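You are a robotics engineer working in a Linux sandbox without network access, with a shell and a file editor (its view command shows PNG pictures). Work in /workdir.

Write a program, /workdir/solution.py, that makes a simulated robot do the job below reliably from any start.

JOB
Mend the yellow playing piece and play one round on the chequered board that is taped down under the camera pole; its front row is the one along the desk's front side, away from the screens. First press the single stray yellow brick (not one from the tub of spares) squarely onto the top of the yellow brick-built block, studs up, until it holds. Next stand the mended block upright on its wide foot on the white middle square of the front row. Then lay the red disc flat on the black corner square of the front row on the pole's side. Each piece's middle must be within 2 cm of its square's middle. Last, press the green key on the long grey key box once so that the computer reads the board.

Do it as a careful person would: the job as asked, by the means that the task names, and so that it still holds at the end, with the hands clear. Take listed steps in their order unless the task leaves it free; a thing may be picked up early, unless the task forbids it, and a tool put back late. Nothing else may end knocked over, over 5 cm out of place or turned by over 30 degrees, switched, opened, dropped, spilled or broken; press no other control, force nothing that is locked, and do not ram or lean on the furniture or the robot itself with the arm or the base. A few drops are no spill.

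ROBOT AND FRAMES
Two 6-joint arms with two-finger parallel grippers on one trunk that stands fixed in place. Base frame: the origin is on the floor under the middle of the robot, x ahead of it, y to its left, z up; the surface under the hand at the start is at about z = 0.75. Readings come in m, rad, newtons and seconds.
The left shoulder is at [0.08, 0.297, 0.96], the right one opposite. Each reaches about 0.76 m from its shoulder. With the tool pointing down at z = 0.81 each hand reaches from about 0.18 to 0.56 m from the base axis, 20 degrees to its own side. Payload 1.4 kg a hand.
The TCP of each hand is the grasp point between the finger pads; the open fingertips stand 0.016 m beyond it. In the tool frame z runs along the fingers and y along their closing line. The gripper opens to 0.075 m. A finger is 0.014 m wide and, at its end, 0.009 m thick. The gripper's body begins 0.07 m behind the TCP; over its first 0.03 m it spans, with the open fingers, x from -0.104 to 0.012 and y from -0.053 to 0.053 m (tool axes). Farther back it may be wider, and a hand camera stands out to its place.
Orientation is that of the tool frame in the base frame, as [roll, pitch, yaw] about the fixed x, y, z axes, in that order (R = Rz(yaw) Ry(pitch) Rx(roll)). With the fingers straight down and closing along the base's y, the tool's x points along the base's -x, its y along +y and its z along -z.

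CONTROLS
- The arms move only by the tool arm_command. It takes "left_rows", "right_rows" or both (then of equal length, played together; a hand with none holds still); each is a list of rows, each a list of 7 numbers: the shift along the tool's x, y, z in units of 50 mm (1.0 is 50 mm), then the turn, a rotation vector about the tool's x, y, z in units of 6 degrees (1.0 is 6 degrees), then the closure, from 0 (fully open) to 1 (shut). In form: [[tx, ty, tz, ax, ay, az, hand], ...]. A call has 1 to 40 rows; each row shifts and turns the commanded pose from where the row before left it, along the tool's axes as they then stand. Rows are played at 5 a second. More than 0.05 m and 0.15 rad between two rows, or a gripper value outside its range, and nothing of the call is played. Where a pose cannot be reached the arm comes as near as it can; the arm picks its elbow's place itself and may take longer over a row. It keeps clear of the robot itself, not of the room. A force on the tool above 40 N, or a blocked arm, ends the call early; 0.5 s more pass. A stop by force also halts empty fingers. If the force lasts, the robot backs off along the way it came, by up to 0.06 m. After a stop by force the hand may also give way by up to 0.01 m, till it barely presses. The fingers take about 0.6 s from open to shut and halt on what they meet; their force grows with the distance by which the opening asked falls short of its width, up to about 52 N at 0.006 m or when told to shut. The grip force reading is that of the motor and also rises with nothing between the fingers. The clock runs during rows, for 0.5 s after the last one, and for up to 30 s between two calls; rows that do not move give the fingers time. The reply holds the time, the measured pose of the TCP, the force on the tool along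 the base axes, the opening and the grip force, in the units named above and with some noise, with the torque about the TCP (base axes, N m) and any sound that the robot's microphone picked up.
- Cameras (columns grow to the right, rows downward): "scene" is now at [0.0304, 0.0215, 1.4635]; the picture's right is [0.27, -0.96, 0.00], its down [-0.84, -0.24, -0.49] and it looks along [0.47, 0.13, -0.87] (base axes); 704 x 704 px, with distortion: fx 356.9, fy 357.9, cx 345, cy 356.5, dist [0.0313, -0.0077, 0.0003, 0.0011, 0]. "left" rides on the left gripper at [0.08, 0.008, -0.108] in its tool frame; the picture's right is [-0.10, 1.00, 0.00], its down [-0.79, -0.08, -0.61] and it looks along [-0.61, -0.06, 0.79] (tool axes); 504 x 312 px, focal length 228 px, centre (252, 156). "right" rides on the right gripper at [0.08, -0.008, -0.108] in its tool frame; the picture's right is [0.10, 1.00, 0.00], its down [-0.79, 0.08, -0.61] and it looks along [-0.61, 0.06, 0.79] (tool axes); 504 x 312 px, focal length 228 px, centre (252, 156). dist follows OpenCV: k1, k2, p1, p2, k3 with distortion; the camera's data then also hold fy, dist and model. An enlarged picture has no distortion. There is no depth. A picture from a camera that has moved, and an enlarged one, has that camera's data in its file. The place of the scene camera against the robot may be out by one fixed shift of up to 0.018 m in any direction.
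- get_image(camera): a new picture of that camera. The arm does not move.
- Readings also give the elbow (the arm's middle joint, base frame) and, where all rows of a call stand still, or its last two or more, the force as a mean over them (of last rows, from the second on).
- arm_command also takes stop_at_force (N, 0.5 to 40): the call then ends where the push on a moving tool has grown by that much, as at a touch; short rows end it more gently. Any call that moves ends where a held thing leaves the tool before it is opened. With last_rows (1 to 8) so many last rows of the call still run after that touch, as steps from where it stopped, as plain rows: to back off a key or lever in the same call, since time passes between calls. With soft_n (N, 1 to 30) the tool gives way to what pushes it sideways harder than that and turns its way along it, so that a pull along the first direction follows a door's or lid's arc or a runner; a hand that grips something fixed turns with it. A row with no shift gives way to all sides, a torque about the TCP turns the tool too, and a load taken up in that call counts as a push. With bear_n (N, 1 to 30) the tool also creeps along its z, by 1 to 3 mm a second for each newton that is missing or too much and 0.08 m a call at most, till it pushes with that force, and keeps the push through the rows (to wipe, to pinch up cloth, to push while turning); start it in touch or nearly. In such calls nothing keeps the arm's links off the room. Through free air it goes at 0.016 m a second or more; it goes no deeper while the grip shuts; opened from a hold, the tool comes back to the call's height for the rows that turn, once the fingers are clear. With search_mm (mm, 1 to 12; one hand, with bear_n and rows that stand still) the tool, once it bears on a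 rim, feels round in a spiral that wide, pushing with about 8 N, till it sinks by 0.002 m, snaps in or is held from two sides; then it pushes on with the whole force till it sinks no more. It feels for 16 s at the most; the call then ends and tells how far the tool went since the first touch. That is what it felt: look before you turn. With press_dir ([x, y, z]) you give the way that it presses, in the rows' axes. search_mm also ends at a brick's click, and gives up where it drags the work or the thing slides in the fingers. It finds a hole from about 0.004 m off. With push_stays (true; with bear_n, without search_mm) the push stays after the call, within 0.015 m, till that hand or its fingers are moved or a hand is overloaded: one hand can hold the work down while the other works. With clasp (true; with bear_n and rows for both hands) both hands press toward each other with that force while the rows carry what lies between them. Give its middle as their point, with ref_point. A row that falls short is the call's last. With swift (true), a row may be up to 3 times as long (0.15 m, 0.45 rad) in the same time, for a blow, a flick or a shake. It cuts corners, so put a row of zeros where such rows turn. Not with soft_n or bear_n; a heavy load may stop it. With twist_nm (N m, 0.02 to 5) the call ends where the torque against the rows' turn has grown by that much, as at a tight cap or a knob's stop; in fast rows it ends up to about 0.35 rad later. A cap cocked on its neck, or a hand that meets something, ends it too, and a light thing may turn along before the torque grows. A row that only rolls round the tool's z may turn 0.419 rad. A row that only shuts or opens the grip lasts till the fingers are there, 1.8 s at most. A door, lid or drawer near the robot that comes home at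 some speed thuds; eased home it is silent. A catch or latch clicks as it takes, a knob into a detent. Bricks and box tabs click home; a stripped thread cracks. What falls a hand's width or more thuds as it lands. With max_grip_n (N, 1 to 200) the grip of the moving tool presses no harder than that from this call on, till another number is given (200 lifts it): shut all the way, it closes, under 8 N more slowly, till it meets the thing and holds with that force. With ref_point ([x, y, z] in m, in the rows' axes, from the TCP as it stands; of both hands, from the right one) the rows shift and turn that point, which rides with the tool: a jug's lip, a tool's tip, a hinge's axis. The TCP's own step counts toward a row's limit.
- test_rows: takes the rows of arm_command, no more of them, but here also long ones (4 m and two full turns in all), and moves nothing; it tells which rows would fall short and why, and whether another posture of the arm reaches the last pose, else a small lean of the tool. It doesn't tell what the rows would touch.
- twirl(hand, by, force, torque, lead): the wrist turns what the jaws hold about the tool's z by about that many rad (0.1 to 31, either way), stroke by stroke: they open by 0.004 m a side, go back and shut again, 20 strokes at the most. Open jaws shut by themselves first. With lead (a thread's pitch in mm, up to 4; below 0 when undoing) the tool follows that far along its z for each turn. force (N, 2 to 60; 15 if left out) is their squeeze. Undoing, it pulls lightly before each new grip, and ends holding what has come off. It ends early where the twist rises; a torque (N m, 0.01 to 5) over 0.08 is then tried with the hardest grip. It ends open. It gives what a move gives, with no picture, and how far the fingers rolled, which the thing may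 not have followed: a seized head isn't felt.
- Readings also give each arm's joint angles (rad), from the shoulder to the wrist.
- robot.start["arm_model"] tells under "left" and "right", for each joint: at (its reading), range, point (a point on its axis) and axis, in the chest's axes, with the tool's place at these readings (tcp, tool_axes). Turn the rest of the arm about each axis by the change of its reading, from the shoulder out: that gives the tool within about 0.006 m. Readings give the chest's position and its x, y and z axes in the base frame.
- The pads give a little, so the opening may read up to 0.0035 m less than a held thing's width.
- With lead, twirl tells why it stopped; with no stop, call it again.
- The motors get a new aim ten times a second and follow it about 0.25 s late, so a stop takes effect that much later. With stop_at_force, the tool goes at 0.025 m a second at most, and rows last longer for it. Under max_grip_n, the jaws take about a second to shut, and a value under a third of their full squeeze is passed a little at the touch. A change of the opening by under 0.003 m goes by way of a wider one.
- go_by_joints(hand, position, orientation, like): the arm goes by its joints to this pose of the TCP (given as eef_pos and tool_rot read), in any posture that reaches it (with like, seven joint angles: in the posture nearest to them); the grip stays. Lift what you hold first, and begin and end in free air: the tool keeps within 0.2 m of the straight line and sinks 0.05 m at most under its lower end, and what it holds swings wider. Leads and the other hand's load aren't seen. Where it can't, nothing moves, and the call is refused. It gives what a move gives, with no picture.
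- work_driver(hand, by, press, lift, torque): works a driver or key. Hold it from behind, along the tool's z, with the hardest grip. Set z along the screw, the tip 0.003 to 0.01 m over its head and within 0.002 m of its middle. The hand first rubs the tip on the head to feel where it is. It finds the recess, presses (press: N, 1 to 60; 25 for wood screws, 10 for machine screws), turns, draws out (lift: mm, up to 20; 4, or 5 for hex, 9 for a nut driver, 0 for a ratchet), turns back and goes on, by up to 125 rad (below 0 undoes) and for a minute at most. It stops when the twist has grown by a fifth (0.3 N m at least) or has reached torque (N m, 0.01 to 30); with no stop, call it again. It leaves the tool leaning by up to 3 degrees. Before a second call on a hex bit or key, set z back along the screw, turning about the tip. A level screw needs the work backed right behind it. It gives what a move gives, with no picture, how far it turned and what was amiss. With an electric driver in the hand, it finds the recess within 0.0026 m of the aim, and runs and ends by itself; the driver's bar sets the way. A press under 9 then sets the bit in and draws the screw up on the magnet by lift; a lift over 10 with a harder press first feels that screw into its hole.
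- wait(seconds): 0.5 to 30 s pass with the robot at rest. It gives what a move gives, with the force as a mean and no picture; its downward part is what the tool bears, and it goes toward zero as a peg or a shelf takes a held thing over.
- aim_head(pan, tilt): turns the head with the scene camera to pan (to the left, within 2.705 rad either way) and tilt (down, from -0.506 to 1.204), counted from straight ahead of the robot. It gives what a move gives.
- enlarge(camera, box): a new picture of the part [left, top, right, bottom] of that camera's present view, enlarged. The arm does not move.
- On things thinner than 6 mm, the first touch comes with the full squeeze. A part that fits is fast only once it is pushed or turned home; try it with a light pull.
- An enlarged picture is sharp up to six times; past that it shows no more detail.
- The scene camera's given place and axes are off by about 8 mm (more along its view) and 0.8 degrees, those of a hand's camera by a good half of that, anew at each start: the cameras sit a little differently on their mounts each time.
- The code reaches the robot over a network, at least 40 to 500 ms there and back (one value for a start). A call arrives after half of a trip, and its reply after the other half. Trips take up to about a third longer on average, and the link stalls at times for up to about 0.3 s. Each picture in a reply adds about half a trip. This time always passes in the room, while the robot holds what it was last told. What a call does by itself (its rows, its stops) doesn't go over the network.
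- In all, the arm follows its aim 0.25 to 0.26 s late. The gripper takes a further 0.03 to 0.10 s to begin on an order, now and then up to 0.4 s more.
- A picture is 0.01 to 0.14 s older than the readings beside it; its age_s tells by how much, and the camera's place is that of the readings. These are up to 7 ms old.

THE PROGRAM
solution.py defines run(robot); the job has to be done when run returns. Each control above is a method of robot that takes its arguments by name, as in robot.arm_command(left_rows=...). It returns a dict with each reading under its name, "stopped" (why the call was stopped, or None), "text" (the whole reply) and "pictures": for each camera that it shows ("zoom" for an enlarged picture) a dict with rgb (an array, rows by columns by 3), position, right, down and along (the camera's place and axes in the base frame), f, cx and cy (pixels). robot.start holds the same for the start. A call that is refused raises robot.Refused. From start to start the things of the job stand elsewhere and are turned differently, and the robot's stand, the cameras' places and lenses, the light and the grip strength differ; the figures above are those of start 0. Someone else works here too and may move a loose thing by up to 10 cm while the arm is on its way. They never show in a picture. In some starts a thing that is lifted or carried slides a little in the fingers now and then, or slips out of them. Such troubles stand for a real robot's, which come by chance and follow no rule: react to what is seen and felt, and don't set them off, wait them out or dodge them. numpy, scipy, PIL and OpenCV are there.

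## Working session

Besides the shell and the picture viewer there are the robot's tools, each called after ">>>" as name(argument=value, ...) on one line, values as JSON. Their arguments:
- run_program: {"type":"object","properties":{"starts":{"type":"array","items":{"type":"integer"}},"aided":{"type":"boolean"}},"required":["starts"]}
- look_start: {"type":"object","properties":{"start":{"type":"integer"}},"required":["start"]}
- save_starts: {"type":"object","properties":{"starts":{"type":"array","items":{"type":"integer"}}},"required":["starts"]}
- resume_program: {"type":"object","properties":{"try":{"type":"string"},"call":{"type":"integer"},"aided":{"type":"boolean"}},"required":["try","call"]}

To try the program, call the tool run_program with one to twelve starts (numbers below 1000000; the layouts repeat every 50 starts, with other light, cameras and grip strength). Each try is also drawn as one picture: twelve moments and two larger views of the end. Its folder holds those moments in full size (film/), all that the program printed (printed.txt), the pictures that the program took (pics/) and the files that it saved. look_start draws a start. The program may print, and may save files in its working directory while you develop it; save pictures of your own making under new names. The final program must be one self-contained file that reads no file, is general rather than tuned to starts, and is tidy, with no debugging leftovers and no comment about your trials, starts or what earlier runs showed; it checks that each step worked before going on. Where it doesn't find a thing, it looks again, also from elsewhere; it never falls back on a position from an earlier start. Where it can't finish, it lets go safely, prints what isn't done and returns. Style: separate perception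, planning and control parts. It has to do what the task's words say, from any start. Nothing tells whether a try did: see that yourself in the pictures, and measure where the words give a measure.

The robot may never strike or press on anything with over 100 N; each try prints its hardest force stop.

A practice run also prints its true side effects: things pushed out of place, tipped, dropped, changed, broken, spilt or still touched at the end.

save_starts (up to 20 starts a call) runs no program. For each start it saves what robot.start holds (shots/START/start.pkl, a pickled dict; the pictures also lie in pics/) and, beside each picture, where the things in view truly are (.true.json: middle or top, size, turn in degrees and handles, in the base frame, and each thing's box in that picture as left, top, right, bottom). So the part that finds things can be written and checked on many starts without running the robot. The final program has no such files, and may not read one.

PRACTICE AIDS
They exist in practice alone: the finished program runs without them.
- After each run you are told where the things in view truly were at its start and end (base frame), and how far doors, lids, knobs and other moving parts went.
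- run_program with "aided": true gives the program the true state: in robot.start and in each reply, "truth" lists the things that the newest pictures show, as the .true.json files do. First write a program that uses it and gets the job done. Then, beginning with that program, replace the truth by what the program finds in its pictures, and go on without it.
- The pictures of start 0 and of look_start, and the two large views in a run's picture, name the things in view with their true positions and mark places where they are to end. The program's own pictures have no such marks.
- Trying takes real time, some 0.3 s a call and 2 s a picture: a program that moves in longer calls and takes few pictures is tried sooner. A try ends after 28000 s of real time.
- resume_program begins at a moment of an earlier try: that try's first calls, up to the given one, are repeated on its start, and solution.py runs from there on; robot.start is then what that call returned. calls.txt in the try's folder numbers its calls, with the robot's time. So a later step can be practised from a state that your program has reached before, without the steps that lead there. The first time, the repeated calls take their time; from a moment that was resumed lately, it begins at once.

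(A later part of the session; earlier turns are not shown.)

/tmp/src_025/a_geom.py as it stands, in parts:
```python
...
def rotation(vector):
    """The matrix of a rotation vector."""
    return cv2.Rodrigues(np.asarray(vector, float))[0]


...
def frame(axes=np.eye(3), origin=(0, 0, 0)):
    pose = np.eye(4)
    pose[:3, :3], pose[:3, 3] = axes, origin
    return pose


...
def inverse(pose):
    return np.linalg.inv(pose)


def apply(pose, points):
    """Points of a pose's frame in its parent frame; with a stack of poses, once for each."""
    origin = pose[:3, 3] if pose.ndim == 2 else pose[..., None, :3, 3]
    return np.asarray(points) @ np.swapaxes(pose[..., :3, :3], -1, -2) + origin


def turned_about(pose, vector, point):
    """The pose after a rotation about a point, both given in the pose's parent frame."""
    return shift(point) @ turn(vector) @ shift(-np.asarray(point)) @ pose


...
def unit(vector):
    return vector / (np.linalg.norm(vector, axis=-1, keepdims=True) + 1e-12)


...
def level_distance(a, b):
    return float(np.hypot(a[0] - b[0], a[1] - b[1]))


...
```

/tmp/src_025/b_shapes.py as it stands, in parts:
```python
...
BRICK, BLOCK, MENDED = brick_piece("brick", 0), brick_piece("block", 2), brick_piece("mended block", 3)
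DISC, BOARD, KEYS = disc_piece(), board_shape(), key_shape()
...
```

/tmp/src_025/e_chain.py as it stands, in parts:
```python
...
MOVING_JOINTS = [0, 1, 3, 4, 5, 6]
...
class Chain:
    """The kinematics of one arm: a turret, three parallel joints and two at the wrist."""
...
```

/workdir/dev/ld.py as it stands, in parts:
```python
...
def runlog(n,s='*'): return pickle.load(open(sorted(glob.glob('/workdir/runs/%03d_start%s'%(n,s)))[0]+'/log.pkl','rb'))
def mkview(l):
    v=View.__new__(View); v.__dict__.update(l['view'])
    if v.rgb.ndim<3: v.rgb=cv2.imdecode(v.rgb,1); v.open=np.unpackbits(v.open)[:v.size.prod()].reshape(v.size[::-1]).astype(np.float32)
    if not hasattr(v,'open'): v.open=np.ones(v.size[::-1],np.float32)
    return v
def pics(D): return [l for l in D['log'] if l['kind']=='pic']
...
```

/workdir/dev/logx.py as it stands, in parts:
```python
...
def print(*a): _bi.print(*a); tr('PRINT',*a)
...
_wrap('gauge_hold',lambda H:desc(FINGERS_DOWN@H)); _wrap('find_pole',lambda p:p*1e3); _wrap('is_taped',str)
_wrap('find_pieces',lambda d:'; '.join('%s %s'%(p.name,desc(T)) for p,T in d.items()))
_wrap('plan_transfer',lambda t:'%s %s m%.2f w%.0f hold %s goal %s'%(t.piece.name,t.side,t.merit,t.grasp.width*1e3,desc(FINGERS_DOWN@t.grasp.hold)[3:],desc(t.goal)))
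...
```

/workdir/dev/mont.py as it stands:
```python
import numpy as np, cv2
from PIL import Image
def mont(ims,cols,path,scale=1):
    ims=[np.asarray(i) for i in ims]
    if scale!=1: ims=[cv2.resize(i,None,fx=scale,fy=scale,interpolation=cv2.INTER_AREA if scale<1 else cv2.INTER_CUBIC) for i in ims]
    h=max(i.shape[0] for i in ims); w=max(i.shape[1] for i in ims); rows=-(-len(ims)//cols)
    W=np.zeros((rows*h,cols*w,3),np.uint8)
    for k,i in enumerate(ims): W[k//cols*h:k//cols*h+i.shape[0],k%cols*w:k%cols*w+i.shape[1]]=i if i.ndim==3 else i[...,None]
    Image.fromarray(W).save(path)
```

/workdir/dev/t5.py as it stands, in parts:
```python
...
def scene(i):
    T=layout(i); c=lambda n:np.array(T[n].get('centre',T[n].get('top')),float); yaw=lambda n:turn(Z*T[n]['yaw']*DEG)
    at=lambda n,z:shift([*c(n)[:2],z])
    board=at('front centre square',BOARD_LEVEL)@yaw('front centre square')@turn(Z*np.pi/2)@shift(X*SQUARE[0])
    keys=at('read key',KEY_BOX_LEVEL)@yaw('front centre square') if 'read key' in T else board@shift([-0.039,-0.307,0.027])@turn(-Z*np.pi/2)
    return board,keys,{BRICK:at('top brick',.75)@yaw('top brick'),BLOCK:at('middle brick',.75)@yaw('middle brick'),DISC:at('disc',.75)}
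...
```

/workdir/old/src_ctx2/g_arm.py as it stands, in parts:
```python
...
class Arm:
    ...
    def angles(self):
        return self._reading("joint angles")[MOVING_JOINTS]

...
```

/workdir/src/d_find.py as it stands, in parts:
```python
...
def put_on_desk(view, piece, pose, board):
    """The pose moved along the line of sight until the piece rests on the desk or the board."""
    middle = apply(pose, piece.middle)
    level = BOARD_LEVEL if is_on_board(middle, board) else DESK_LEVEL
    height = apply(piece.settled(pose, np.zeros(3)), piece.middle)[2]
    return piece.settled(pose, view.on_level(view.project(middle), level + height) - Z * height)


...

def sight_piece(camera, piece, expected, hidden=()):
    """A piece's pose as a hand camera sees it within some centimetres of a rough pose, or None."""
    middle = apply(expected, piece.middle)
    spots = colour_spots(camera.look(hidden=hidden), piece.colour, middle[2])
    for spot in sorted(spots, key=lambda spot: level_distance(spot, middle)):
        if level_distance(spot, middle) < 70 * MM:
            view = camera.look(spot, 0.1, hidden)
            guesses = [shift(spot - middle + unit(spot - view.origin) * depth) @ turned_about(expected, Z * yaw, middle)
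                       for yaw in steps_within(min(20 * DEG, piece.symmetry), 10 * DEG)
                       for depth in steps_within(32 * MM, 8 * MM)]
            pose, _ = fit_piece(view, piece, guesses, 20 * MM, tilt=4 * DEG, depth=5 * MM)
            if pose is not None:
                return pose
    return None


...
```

```bash
cd /workdir; ls runs/026_start27/film | head -20; python3 dev/w.py 26:27 60,61,62,73,74,75 3 0.8; cat > /tmp/a.py <<'E'
exec(open('/workdir/dev/ld.py').read())
D=runlog(26,27); S=D['start']; C=Chain(S,'left')
np.set_printoptions(precision=3)
print(S['arm_model']['left'])
for l in D['log']:
    if l['kind']=='move' and 295<l['r']['time']<311: print(l['r']['time'],l['r']['left_joint angles'],l['r']['left_elbow'],l['r']['left_eef_pos'],l['r']['left_wrist_force'])
E
python3 /tmp/a.py
```

```text
00_0s.png
01_23s.png
02_51s.png
03_100s.png
04_141s.png
05_209s.png
06_272s.png
07_378s.png
08_439s.png
09_513s.png
10_520s.png
11_566s.png
{'at': [0.13456, 0.03613, 0.0, 1.82003, 1.28421, 1.57708, 0.13596], 'range': [[-2.58309, 3.01942], [-1.53589, 2.05949], [0.0, 0.0], [0.03491, 3.05433], [-1.53589, 1.53589], [0.03491, 3.10669], [-2.05949, 2.05949]], 'point': [[0.06, 0.3, -0.0409], [0.0798, 0.2973, 0.0], [0.0798, 0.2973, 0.0], [0.0893, 0.296, 0.2638], [0.339, 0.2622, 0.2524], [0.3782, 0.2569, 0.1785], [0.3391, 0.2624, 0.1431]], 'axis': [[0.0, 0.0, -1.0], [0.1342, 0.991, 0.0], [0.0, 0.0, 0.0], [0.1342, 0.991, 0.0], [0.1342, 0.991, 0.0], [0.991, -0.1342, 0.0013], [-0.0021, -0.006, 1.0]], 'slides': [False, False, False, False, False, False, False], 'tcp': [0.2954, 0.2631, 0.012], 'tool_axes': [[-1.0, -0.0013, -0.0021], [-0.0013, 1.0, 0.006], [0.0021, 0.006, -1.0]]}
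295.7 [0.583, 0.86, 0.0, 1.293, 0.981, 1.569, -1.506] [0.2426, 0.1812, 1.1328] [0.4651, 0.0852, 0.8069] [-7.2, 4.3, 1.5]
298.9 [0.569, 0.864, 0.0, 1.297, 0.965, 1.557, -1.55] [0.2469, 0.1811, 1.1324] [0.4705, 0.0865, 0.8042] [-5.4, -0.7, 2.7]
301.5 [0.569, 0.864, 0.0, 1.295, 0.969, 1.562, -1.555] [0.2469, 0.1811, 1.1324] [0.4707, 0.0873, 0.8047] [-10.4, 2.7, 3.3]
303.7 [0.567, 0.867, 0.0, 1.302, 0.946, 1.571, -1.548] [0.2481, 0.1809, 1.129] [0.4738, 0.0888, 0.8018] [-12.0, -1.0, 8.0]
306.1 [0.565, 0.878, 0.0, 1.285, 0.974, 1.571, -1.557] [0.2481, 0.1799, 1.1265] [0.4726, 0.0909, 0.8015] [-23.9, 2.9, 12.6]
307.3 [0.565, 0.869, 0.0, 1.292, 1.005, 1.569, -1.557] [0.248, 0.1786, 1.131] [0.4655, 0.0947, 0.8039] [-3.9, 1.0, 1.1]
309.8 [0.564, 0.866, 0.0, 1.26, 1.068, 1.567, -1.557] [0.2445, 0.1811, 1.1326] [0.4614, 0.0972, 0.8129] [5.5, -4.4, -3.1]
```

View /workdir/runs/026_start27/film.png

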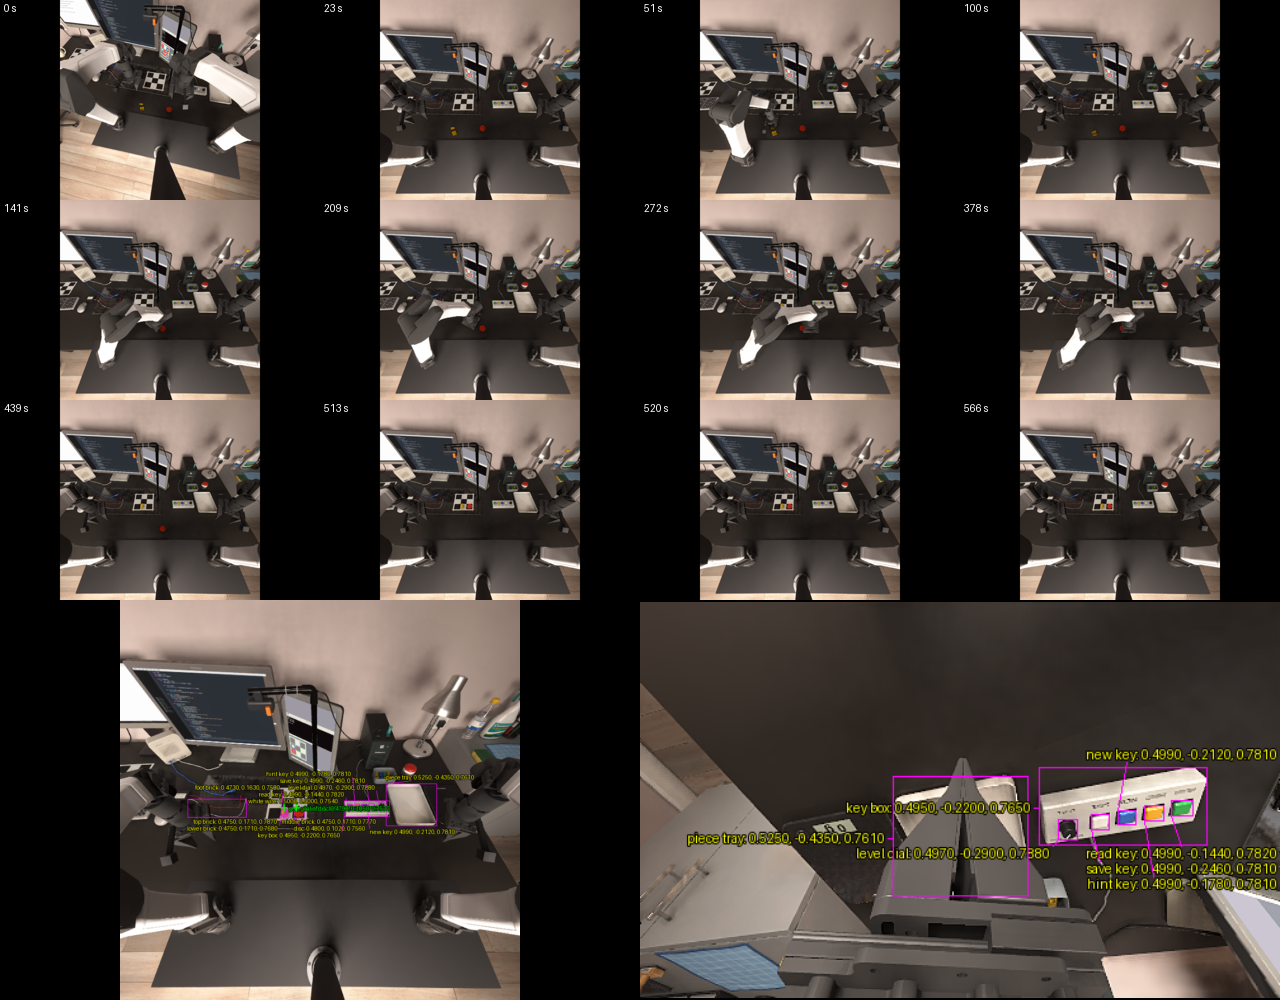

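```bash
cd /workdir; cat > /tmp/a.py <<'E'
exec(open('/workdir/dev/t5.py').read().split("if __name__")[0])
def joints(C,angles):
    axes, origin = np.eye(3), np.zeros(3); P=[]
    for i,(point,axis) in enumerate(zip(C.points,C.axes)):
        P.append(axes@point+origin); axes=axes@rotation(axis*(angles[i]-C.rest[i])); origin=P[-1]-axes@point
    return np.array(P)
for d in sorted(glob.glob('runs/02[356]_*')):
    s=int(d.split('start')[1]); D=pickle.load(open(d+'/log.pkl','rb')); S=D['start']; board,_,_=scene(s); pole=apply(board,[0,-0.146,0])
    best=[]
    for side in('left','right'):
        C=Chain(S,side)
        for l in D['log']:
            if l['kind']=='move' and side+'_joint angles' in l['r']:
                P=joints(C,np.array(l['r'][side+'_joint angles'])[MOVING_JOINTS]); dist=np.hypot(*(P[3:,:2]-pole[:2]).T)*1e3
                best.append((dist.min(),side,l['r']['time'],dist,P[3:,2]*1e3,np.array(l['r'][side+'_wrist_force'])))
    b=min(best,key=lambda b:b[0]); print(d[5:],*b[1:])
E
python3 /tmp/a.py
```

```text
023_start1 left 249.1 [90.2 53.2 88. ] [1009.5  935.9  900.3] [-4.2  0.1  4.4]
023_start2 right 612.2 [201.  165.2 205.7] [1008.7  937.4  904.5] [ 1.9  0.9 -1.5]
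023_start3 left 286.1 [139.8  80.1 108.8] [1066.7 1007.9  966.5] [-0.2  0.6 -1.5]
023_start4 left 282.9 [165.   94.9 115.5] [1034.6  989.1  941.2] [-7.   3.7  1.5]
025_start11 right 984.6 [113.1  78.2 116.6] [1076.  1001.2  966.9] [-5.4 -1.2 -0.6]
025_start13 left 223.0 [158.4 106.6 125.5] [1044.1  983.3  947.1] [-0.2  0.3 -2. ]
025_start2 left 583.8 [133.   89.2 107.6] [1038.1  975.5  932.6] [-6.1  2.9 -0.5]
025_start23 left 239.1 [214.4 135.8 144. ] [1009.4  979.8  929. ] [-6.   4.5  0.5]
025_start34 right 275.4 [222.8 200.7 223.6] [1064.7  993.3  956. ] [-1.  -1.7  0. ]
025_start5 left 356.7 [200.9 144.6 143.9] [1026.   987.5  938.8] [-7.9  1.3  0.2]
025_start6 right 205.4 [165.1 108.  112.6] [1014.5  986.3  933.6] [-3.2 -2.1  0.4]
025_start7 left 433.3 [103.2  66.2 102. ] [1036.6  962.7  927.4] [ 1.1 -1.5  1.6]
026_start10 right 193.5 [135.7  89.2  99.7] [997.4 960.1 908.9] [-3.2 -2.   1. ]
026_start12 right 268.6 [92.3 90.  91.1] [1051.5  989.3  945.7] [-5.6 -4.   0.8]
026_start14 left 200.2 [133.6  80.  101.3] [1018.4  959.5  914.5] [-1.   1.6  1.5]
026_start15 right 210.5 [143.1 101.9 103. ] [1029.1  991.8  940.3] [-5.6 -5.3 -0.5]
026_start19 left 251.3 [195.7 144.5 162.6] [1065.7 1010.8  963.7] [-5.5  2.5 -0.6]
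026_start24 right 347.4 [103.6  71.6  75.2] [1008.6  978.   925.7] [-5.7 -2.2  0.6]
026_start27 left 403.1 [96.2 57.5 95.6] [1041.9  968.2  932.6] [-27.3   4.4  13.1]
026_start30 left 176.8 [154.   97.  112.5] [1045.5  992.5  945.6] [-6.9  1.3  1.2]
026_start34 left 58.4 [243.8 237.7 288.6] [1014.7  931.   916.8] [-2.1  0.4  0.7]
026_start38 right 213.1 [172.3 111.6 115.7] [1016.9  988.5  935.7] [-5.2 -4.3  1.5]
026_start8 right 225.7 [122.6  83.4  93.1] [1040.   995.5  945.4] [-5.9 -3.8  0.8]
026_start9 right 280.4 [129.1  94.   97.7] [1043.1  999.1  948.7] [1.1 0.2 1.7]
```

```bash
cd /workdir; python3 - <<'E'
import cv2
a=cv2.imread('runs/026_start27/film/07_378s.png'); b=cv2.imread('runs/026_start27/film/00_0s.png'); print(a.shape)
import numpy as np
h,w=a.shape[:2]
cv2.imwrite('dev/m2.png',np.hstack([cv2.resize(a[int(h*.3):int(h*.8),int(w*.15):int(w*.65)],(600,600),interpolation=cv2.INTER_CUBIC),cv2.resize(b[:int(h*.7),:int(w*.7)],(600,600),interpolation=cv2.INTER_CUBIC)]))
E
```

```text
(400, 640, 3)
```

View /workdir/dev/m2.png

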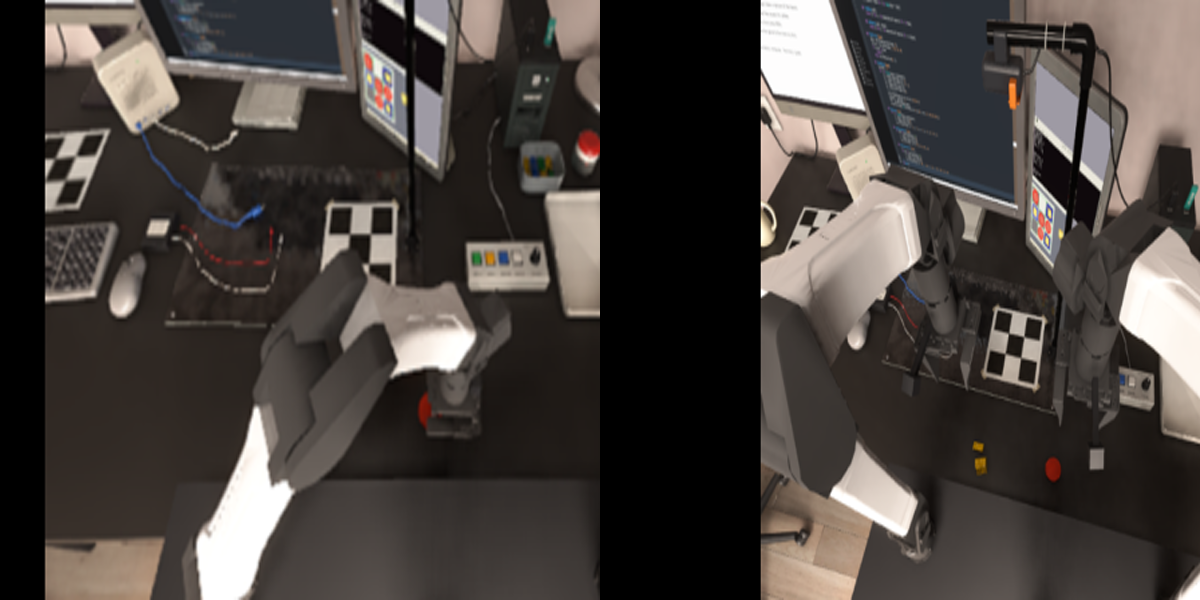

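```bash
cd /workdir; python3 dev/w.py 26:19 60,61,62,63,69 3 0.8; cp dev/m1.png dev/m2.png;  python3 dev/w.py 26:34 15,16,17,18,19 3 0.8; python3 -c "
import cv2,numpy as np
cv2.imwrite('dev/m1.png',np.vstack([cv2.imread('dev/m2.png'),cv2.imread('dev/m1.png')]))"
```

```text
(no output)
```

View /workdir/dev/m1.png

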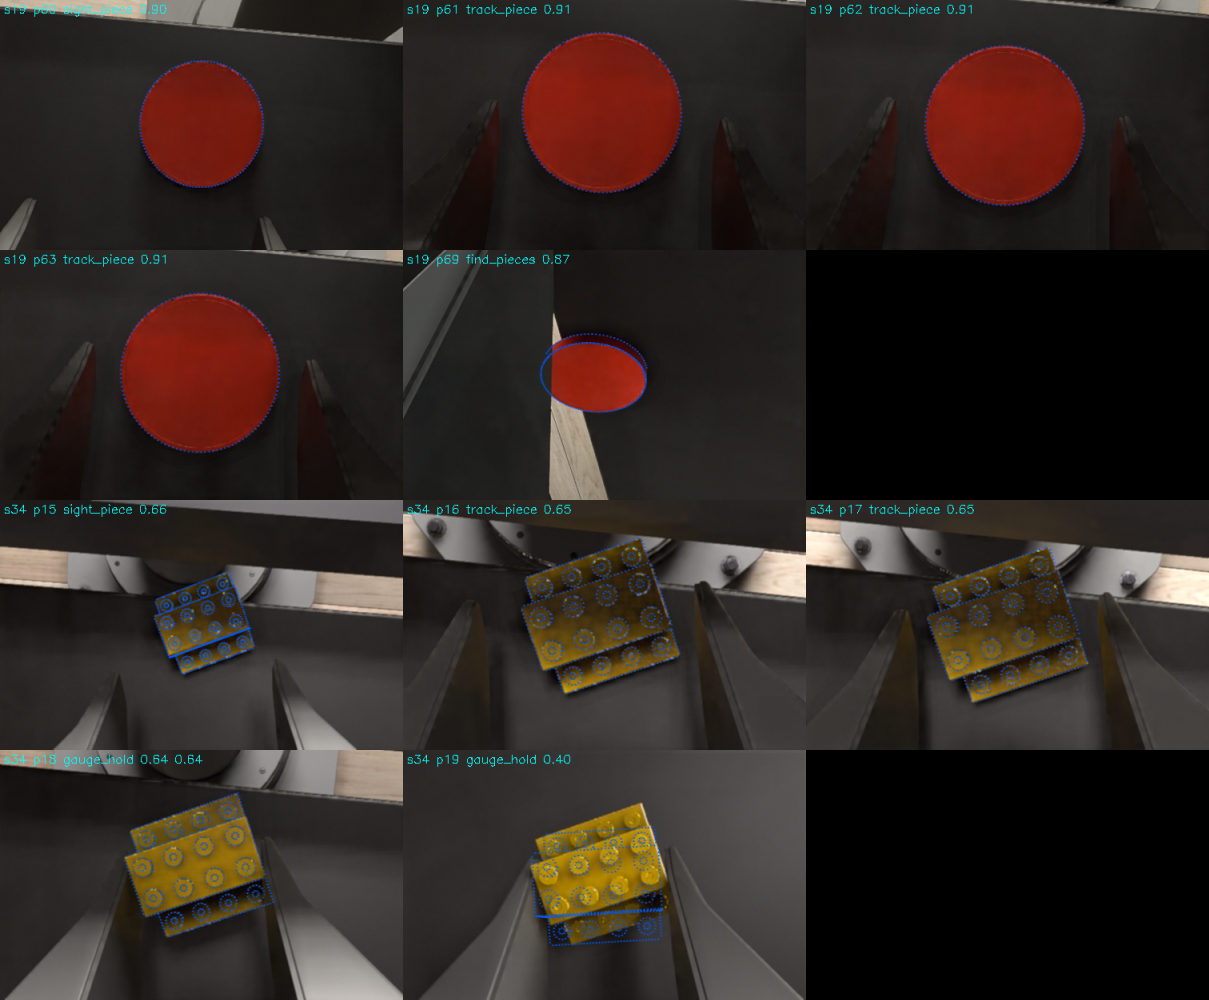

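```bash
cd /workdir; cat > dev/t16.py <<'E'
exec(open('/workdir/dev/ld.py').read())
for d in sorted(glob.glob(sys.argv[1])):
    D=pickle.load(open(d+'/log.pkl','rb')); L=D['log']; last=None; out=None
    for i,l in enumerate(L):
        if l['kind']=='pic' and l['tag']=='track_piece' and l['fits'] and l['fits'][-1][2]=='DISC': last=l
        if l['kind']=='pic' and l['tag']=='gauge_hold' and out:
            H=inverse(l['tool'])@l['fits'][0][1]; print(out,'held',apply(H,DISC.middle)*1e3); out=None
        if l['kind']=='move' and l['args'].get('max_grip_n') and last is not None:
            s=last['cam']; P=lambda r: frame(Rotation.from_euler("xyz", r[s+"_tool_rot"]).as_matrix(), r[s+"_eef_pos"])
            pre=[m for m in L[:i] if m['kind']=='move']; F=[m['r'][s+'_mean force'][2] for m in pre[-3:]]
            T=P(pre[-1]['r']); disc=last['fits'][-1][1]; rel=T[:3,3]-disc[:3,3]; fwd=-unit(T[:3,0]*[1,1,0])
            n=T[:3,:3].T@disc[:3,2]
            if out: print(out)
            out='%s %s lean %3.0f pitch %5.1f roll %4.1f fwd %5.1f z %4.1f (nominal %4.1f) F %s op %.1f'%(d[5:].ljust(12),s[0],-np.degrees(np.arcsin(T[2,0])),np.degrees(np.arctan2(-n[0],-n[2])),np.degrees(np.arcsin(n[1])),rel@fwd*1e3,rel[2]*1e3,16*abs(T[2,2])+3*abs(T[2,0]),np.array(F),l['r'][s+'_opening']*1e3); last=None
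            H=inverse(T)@disc; out+=' before %s'%(apply(H,DISC.middle)*1e3)
    if out: print(out)
E
python3 dev/t16.py 'runs/02[356]_*' | sed 's/  */ /g; s/\[ /[/g' | sort -k4 -n
```

```text
025_start7 l lean -35 pitch -34.5 roll -3.2 fwd 6.4 z 19.1 (nominal 14.8) F [1.6 4.1 5.6] op 47.8 before [-4. -0.4 17. ] held [-4.3 -0.1 17. ]
026_start19 r lean -29 pitch -32.2 roll 5.2 fwd 4.4 z 18.3 (nominal 15.4) F [1.9 4.7 6.5] op 0.0 before [-3.3 0.3 15.8]
023_start1 l lean -10 pitch -11.2 roll -0.6 fwd 1.1 z 16.4 (nominal 16.3) F [1.4 1.6 1.1] op 48.4 before [-1.3 -1.4 13.4] held [-1. 0. 11.1]
025_start7 l lean -1 pitch -5.3 roll -0.0 fwd -0.2 z 16.0 (nominal 16.1) F [1.2 2.2 2.3] op 47.8 before [-0.2 -1.4 13.1] held [0.1 -0.1 12.1]
026_start27 l lean 1 pitch -0.2 roll -0.6 fwd -0.1 z 16.2 (nominal 16.1) F [2. 2.2 2.5] op 48.1 before [0.3 -1.2 13.2] held [0.4 0.3 12.3]
026_start27 l lean 1 pitch -0.3 roll -1.2 fwd -0.1 z 16.4 (nominal 16.0) F [1.7 2. 2.4] op 48.0 before [0.2 -1.6 13.4] held [0.6 0.4 13.3]
026_start12 r lean 21 pitch 19.5 roll 0.1 fwd -6.3 z 15.7 (nominal 16.0) F [1.8 2. 2.1] op 48.1 before [-1.1 -0.3 14. ] held [1.8 -0.4 11.8]
025_start2 l lean 22 pitch 25.2 roll -0.2 fwd -4.1 z 16.7 (nominal 15.9) F [2.1 2.1 3. ] op 48.3 before [1.1 -1.2 14.4] held [1. -0.2 15. ]
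026_start14 l lean 27 pitch 24.8 roll -0.1 fwd -5.5 z 16.4 (nominal 15.6) F [1.6 2.2 1.2] op 47.9 before [1.2 0.5 14.4] held [0.3 -0.1 14.2]
026_start30 l lean 28 pitch 25.0 roll -0.3 fwd -6.8 z 17.5 (nominal 15.6) F [1.9 3.5 4.2] op 48.1 before [0.8 0.9 15.9] held [2.8 0.6 12.8]
026_start27 r lean 31 pitch 29.7 roll 0.1 fwd -7.0 z 17.8 (nominal 15.3) F [2. 4.5 5.8] op 48.2 before [1.6 -1. 16.2] held [2.4 0.3 16.4]
023_start3 l lean 32 pitch 29.8 roll -0.1 fwd -9.7 z 17.4 (nominal 15.1) F [2.1 4.1 5.3] op 48.5 before [-0.4 -2.4 17.3] held [1.3 -0.2 16.3]
023_start4 l lean 32 pitch 34.6 roll 0.0 fwd -7.8 z 16.9 (nominal 15.1) F [2.1 5.3 5.8] op 48.3 before [0.7 0.3 16. ] held [3. 0.3 13.5]
026_start9 r lean 32 pitch 29.5 roll -0.1 fwd -5.5 z 15.8 (nominal 15.1) F [1.8 2.3 2.9] op 48.2 before [2.3 -0.3 13.7] held [1.8 0.4 14.5]
026_start8 r lean 33 pitch 29.9 roll -0.1 fwd -8.8 z 17.6 (nominal 15.1) F [1.7 3.8 6.3] op 48.4 before [0.7 1.3 16.9] held [1. 0.1 16.7]
026_start10 r lean 35 pitch 35.7 roll -0.3 fwd -8.0 z 16.3 (nominal 14.7) F [1.9 3.4 5. ] op 48.2 before [1.1 0.5 15.6] held [1.4 0.2 15.1]
026_start15 r lean 35 pitch 35.0 roll 0.3 fwd -6.9 z 16.9 (nominal 14.8) F [1.5 3.2 4.7] op 48.1 before [2.3 -1. 15.3] held [1.5 0.6 15.3]
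023_start4 l lean 36 pitch 35.0 roll -0.2 fwd -7.2 z 16.2 (nominal 14.7) F [1.1 2.8 3.4] op 48.3 before [1.8 0.6 14.9] held [2. 0.2 14.8]
025_start11 r lean 39 pitch 40.2 roll 0.4 fwd -7.9 z 15.1 (nominal 14.3) F [2.6 2.7 4.4] op 48.0 before [1.3 -1.7 14.5] held [-0. -0.2 15.4]
025_start6 r lean 39 pitch 39.9 roll -0.1 fwd -9.2 z 15.9 (nominal 14.3) F [2.4 3.8 5.2] op 48.1 before [1.1 0.6 15.8] held [4.1 0.5 11.7]
026_start38 r lean 41 pitch 39.7 roll 0.0 fwd -10.0 z 16.0 (nominal 14.0) F [1.6 4.5 7.4] op 47.9 before [1. 0.8 16.3] held [2.1 -0.2 14.5]
026_start24 r lean 42 pitch 40.4 roll 0.1 fwd -8.2 z 16.3 (nominal 13.8) F [1.8 5.1 6.2] op 48.3 before [2.9 0. 15.3] held [3.5 0.3 14.2]
025_start5 l lean 43 pitch 40.6 roll -0.1 fwd -9.3 z 15.8 (nominal 13.7) F [2.1 4.9 6.5] op 48.5 before [2.1 1.2 15.5] held [11.4 0.2 1.5]
025_start13 l lean 48 pitch 45.1 roll -0.3 fwd -9.5 z 15.3 (nominal 12.9) F [1.8 2.7 3.5] op 48.3 before [3. -0.7 15.1] held [5.7 1. 10.7]
025_start23 l lean 49 pitch 45.3 roll 0.5 fwd -9.7 z 14.9 (nominal 12.8) F [1.5 1.8 3.3] op 48.3 before [2.7 -0.7 15. ] held [2.7 -0.3 14.2]
```

```bash
cd /workdir; cat > /tmp/a.py <<'E'
exec(open('/workdir/dev/t5.py').read().split("if __name__")[0])
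R=[]; Dd=[]
for d in sorted(glob.glob('runs/02[356]_*')):
    s=int(d.split('start')[1]); D=pickle.load(open(d+'/log.pkl','rb')); o=[]
    for l in pics(D):
        if l['tag']=='sight_piece' and l['fits']:
            T=l['fits'][-1][1]; fwd=-unit(l['tool'][:3,0]*[1,1,0]); side=np.cross(Z,fwd); r=np.degrees([T[:3,2]@side,T[:3,2]@fwd]); R.append(r); 
        if l['tag']=='find_pieces' and l['cam']!='scene':
            for f in l['fits']:
                piece=globals()[f[2]]; true=scene(s)[2].get(piece)
                if true is not None and piece is not BRICK and f[1][2,2]>.9 and level_distance(true[:3,3],f[1][:3,3])<.05 and l['time']<400:
                    v=mkview(l); T=f[1]; A=put_on_desk(v,piece,T,scene(s)[0]); T2=turned_about(T,np.cross(T[:3,2],Z),v.origin); v2=copy.copy(v); v2.pose=turned_about(v.pose,np.cross(T[:3,2],Z),v.origin); B=put_on_desk(v2,piece,T2,scene(s)[0])
                    print(d[5:],l['i'],f[2],'raw',(T-true)[:3,3]*1e3,'now',(A-true)[:2,3]*1e3,'lev',(T2-true)[:3,3]*1e3,'lev+desk',(B-true)[:2,3]*1e3)
R=np.array(R); print(len(R),R.mean(0),R.std(0),np.percentile(abs(R),[50,90,100],0))
E
python3 /tmp/a.py | sed 's/  */ /g; s/\[ /[/g' | tail -24
```

```text
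023_start2 11 BLOCK raw [7.2 12.9 -5.5] now [9.7 17.6] lev [19.1 3.3 -0.1] lev+desk [19.1 3.3]
023_start2 31 BLOCK raw [6.5 13. -5.1] now [8.9 17.3] lev [18.8 2.6 0.9] lev+desk [18.5 1.6]
023_start2 49 BLOCK raw [6.4 12.8 -5.2] now [8.9 17.2] lev [18.9 2.8 0.4] lev+desk [18.8 2.4]
023_start2 67 BLOCK raw [5.9 12.3 -5.6] now [8.6 17.1] lev [18.5 1.9 0.3] lev+desk [18.4 1.6]
025_start2 11 BLOCK raw [6.2 13. -5.3] now [8.6 17.4] lev [17.8 2.1 1.4] lev+desk [17.4 0.7]
025_start34 11 BLOCK raw [-2.8 2. 0.4] now [-2.6 1.6] lev [3.5 1.2 -1.3] lev+desk [4. 2.2]
025_start34 24 BLOCK raw [-3.3 2. 0.3] now [-3. 1.8] lev [3.3 2.4 -2.4] lev+desk [4.2 4.4]
025_start34 32 BLOCK raw [-2.8 2.5 1. ] now [-2.8 1.7] lev [4.3 1.7 -0.9] lev+desk [4.6 2.5]
025_start34 44 BLOCK raw [-2.7 2.3 0.6] now [-2.5 1.8] lev [4.3 1.5 -1.3] lev+desk [4.8 2.5]
025_start34 55 BLOCK raw [-2.8 2.7 2.7] now [-3.5 0.5] lev [4.6 2.5 0.1] lev+desk [4.6 2.4]
026_start19 69 DISC raw [-39.4 -6.3 11.6] now [-44.6 -20.5] lev [-35.4 2.2 0. ] lev+desk [-35.4 2.2]
026_start19 75 DISC raw [-38.7 -5.6 12.3] now [-44.2 -20.9] lev [-34.5 2.1 1.5] lev+desk [-35.1 0.4]
026_start19 81 DISC raw [-38.6 -5.1 12.6] now [-44.2 -20.7] lev [-35.6 2.3 2.5] lev+desk [-36.6 -0.7]
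026_start34 13 BLOCK raw [-3.1 1.7 0.1] now [-2.8 1.6] lev [2.5 0.7 -1.2] lev+desk [2.9 1.7]
132 [-0.2 -0.3] [2.8 2.3] [[1.7 1.8]
 [4.8 3.4]
 [6.9 6.9]]
```

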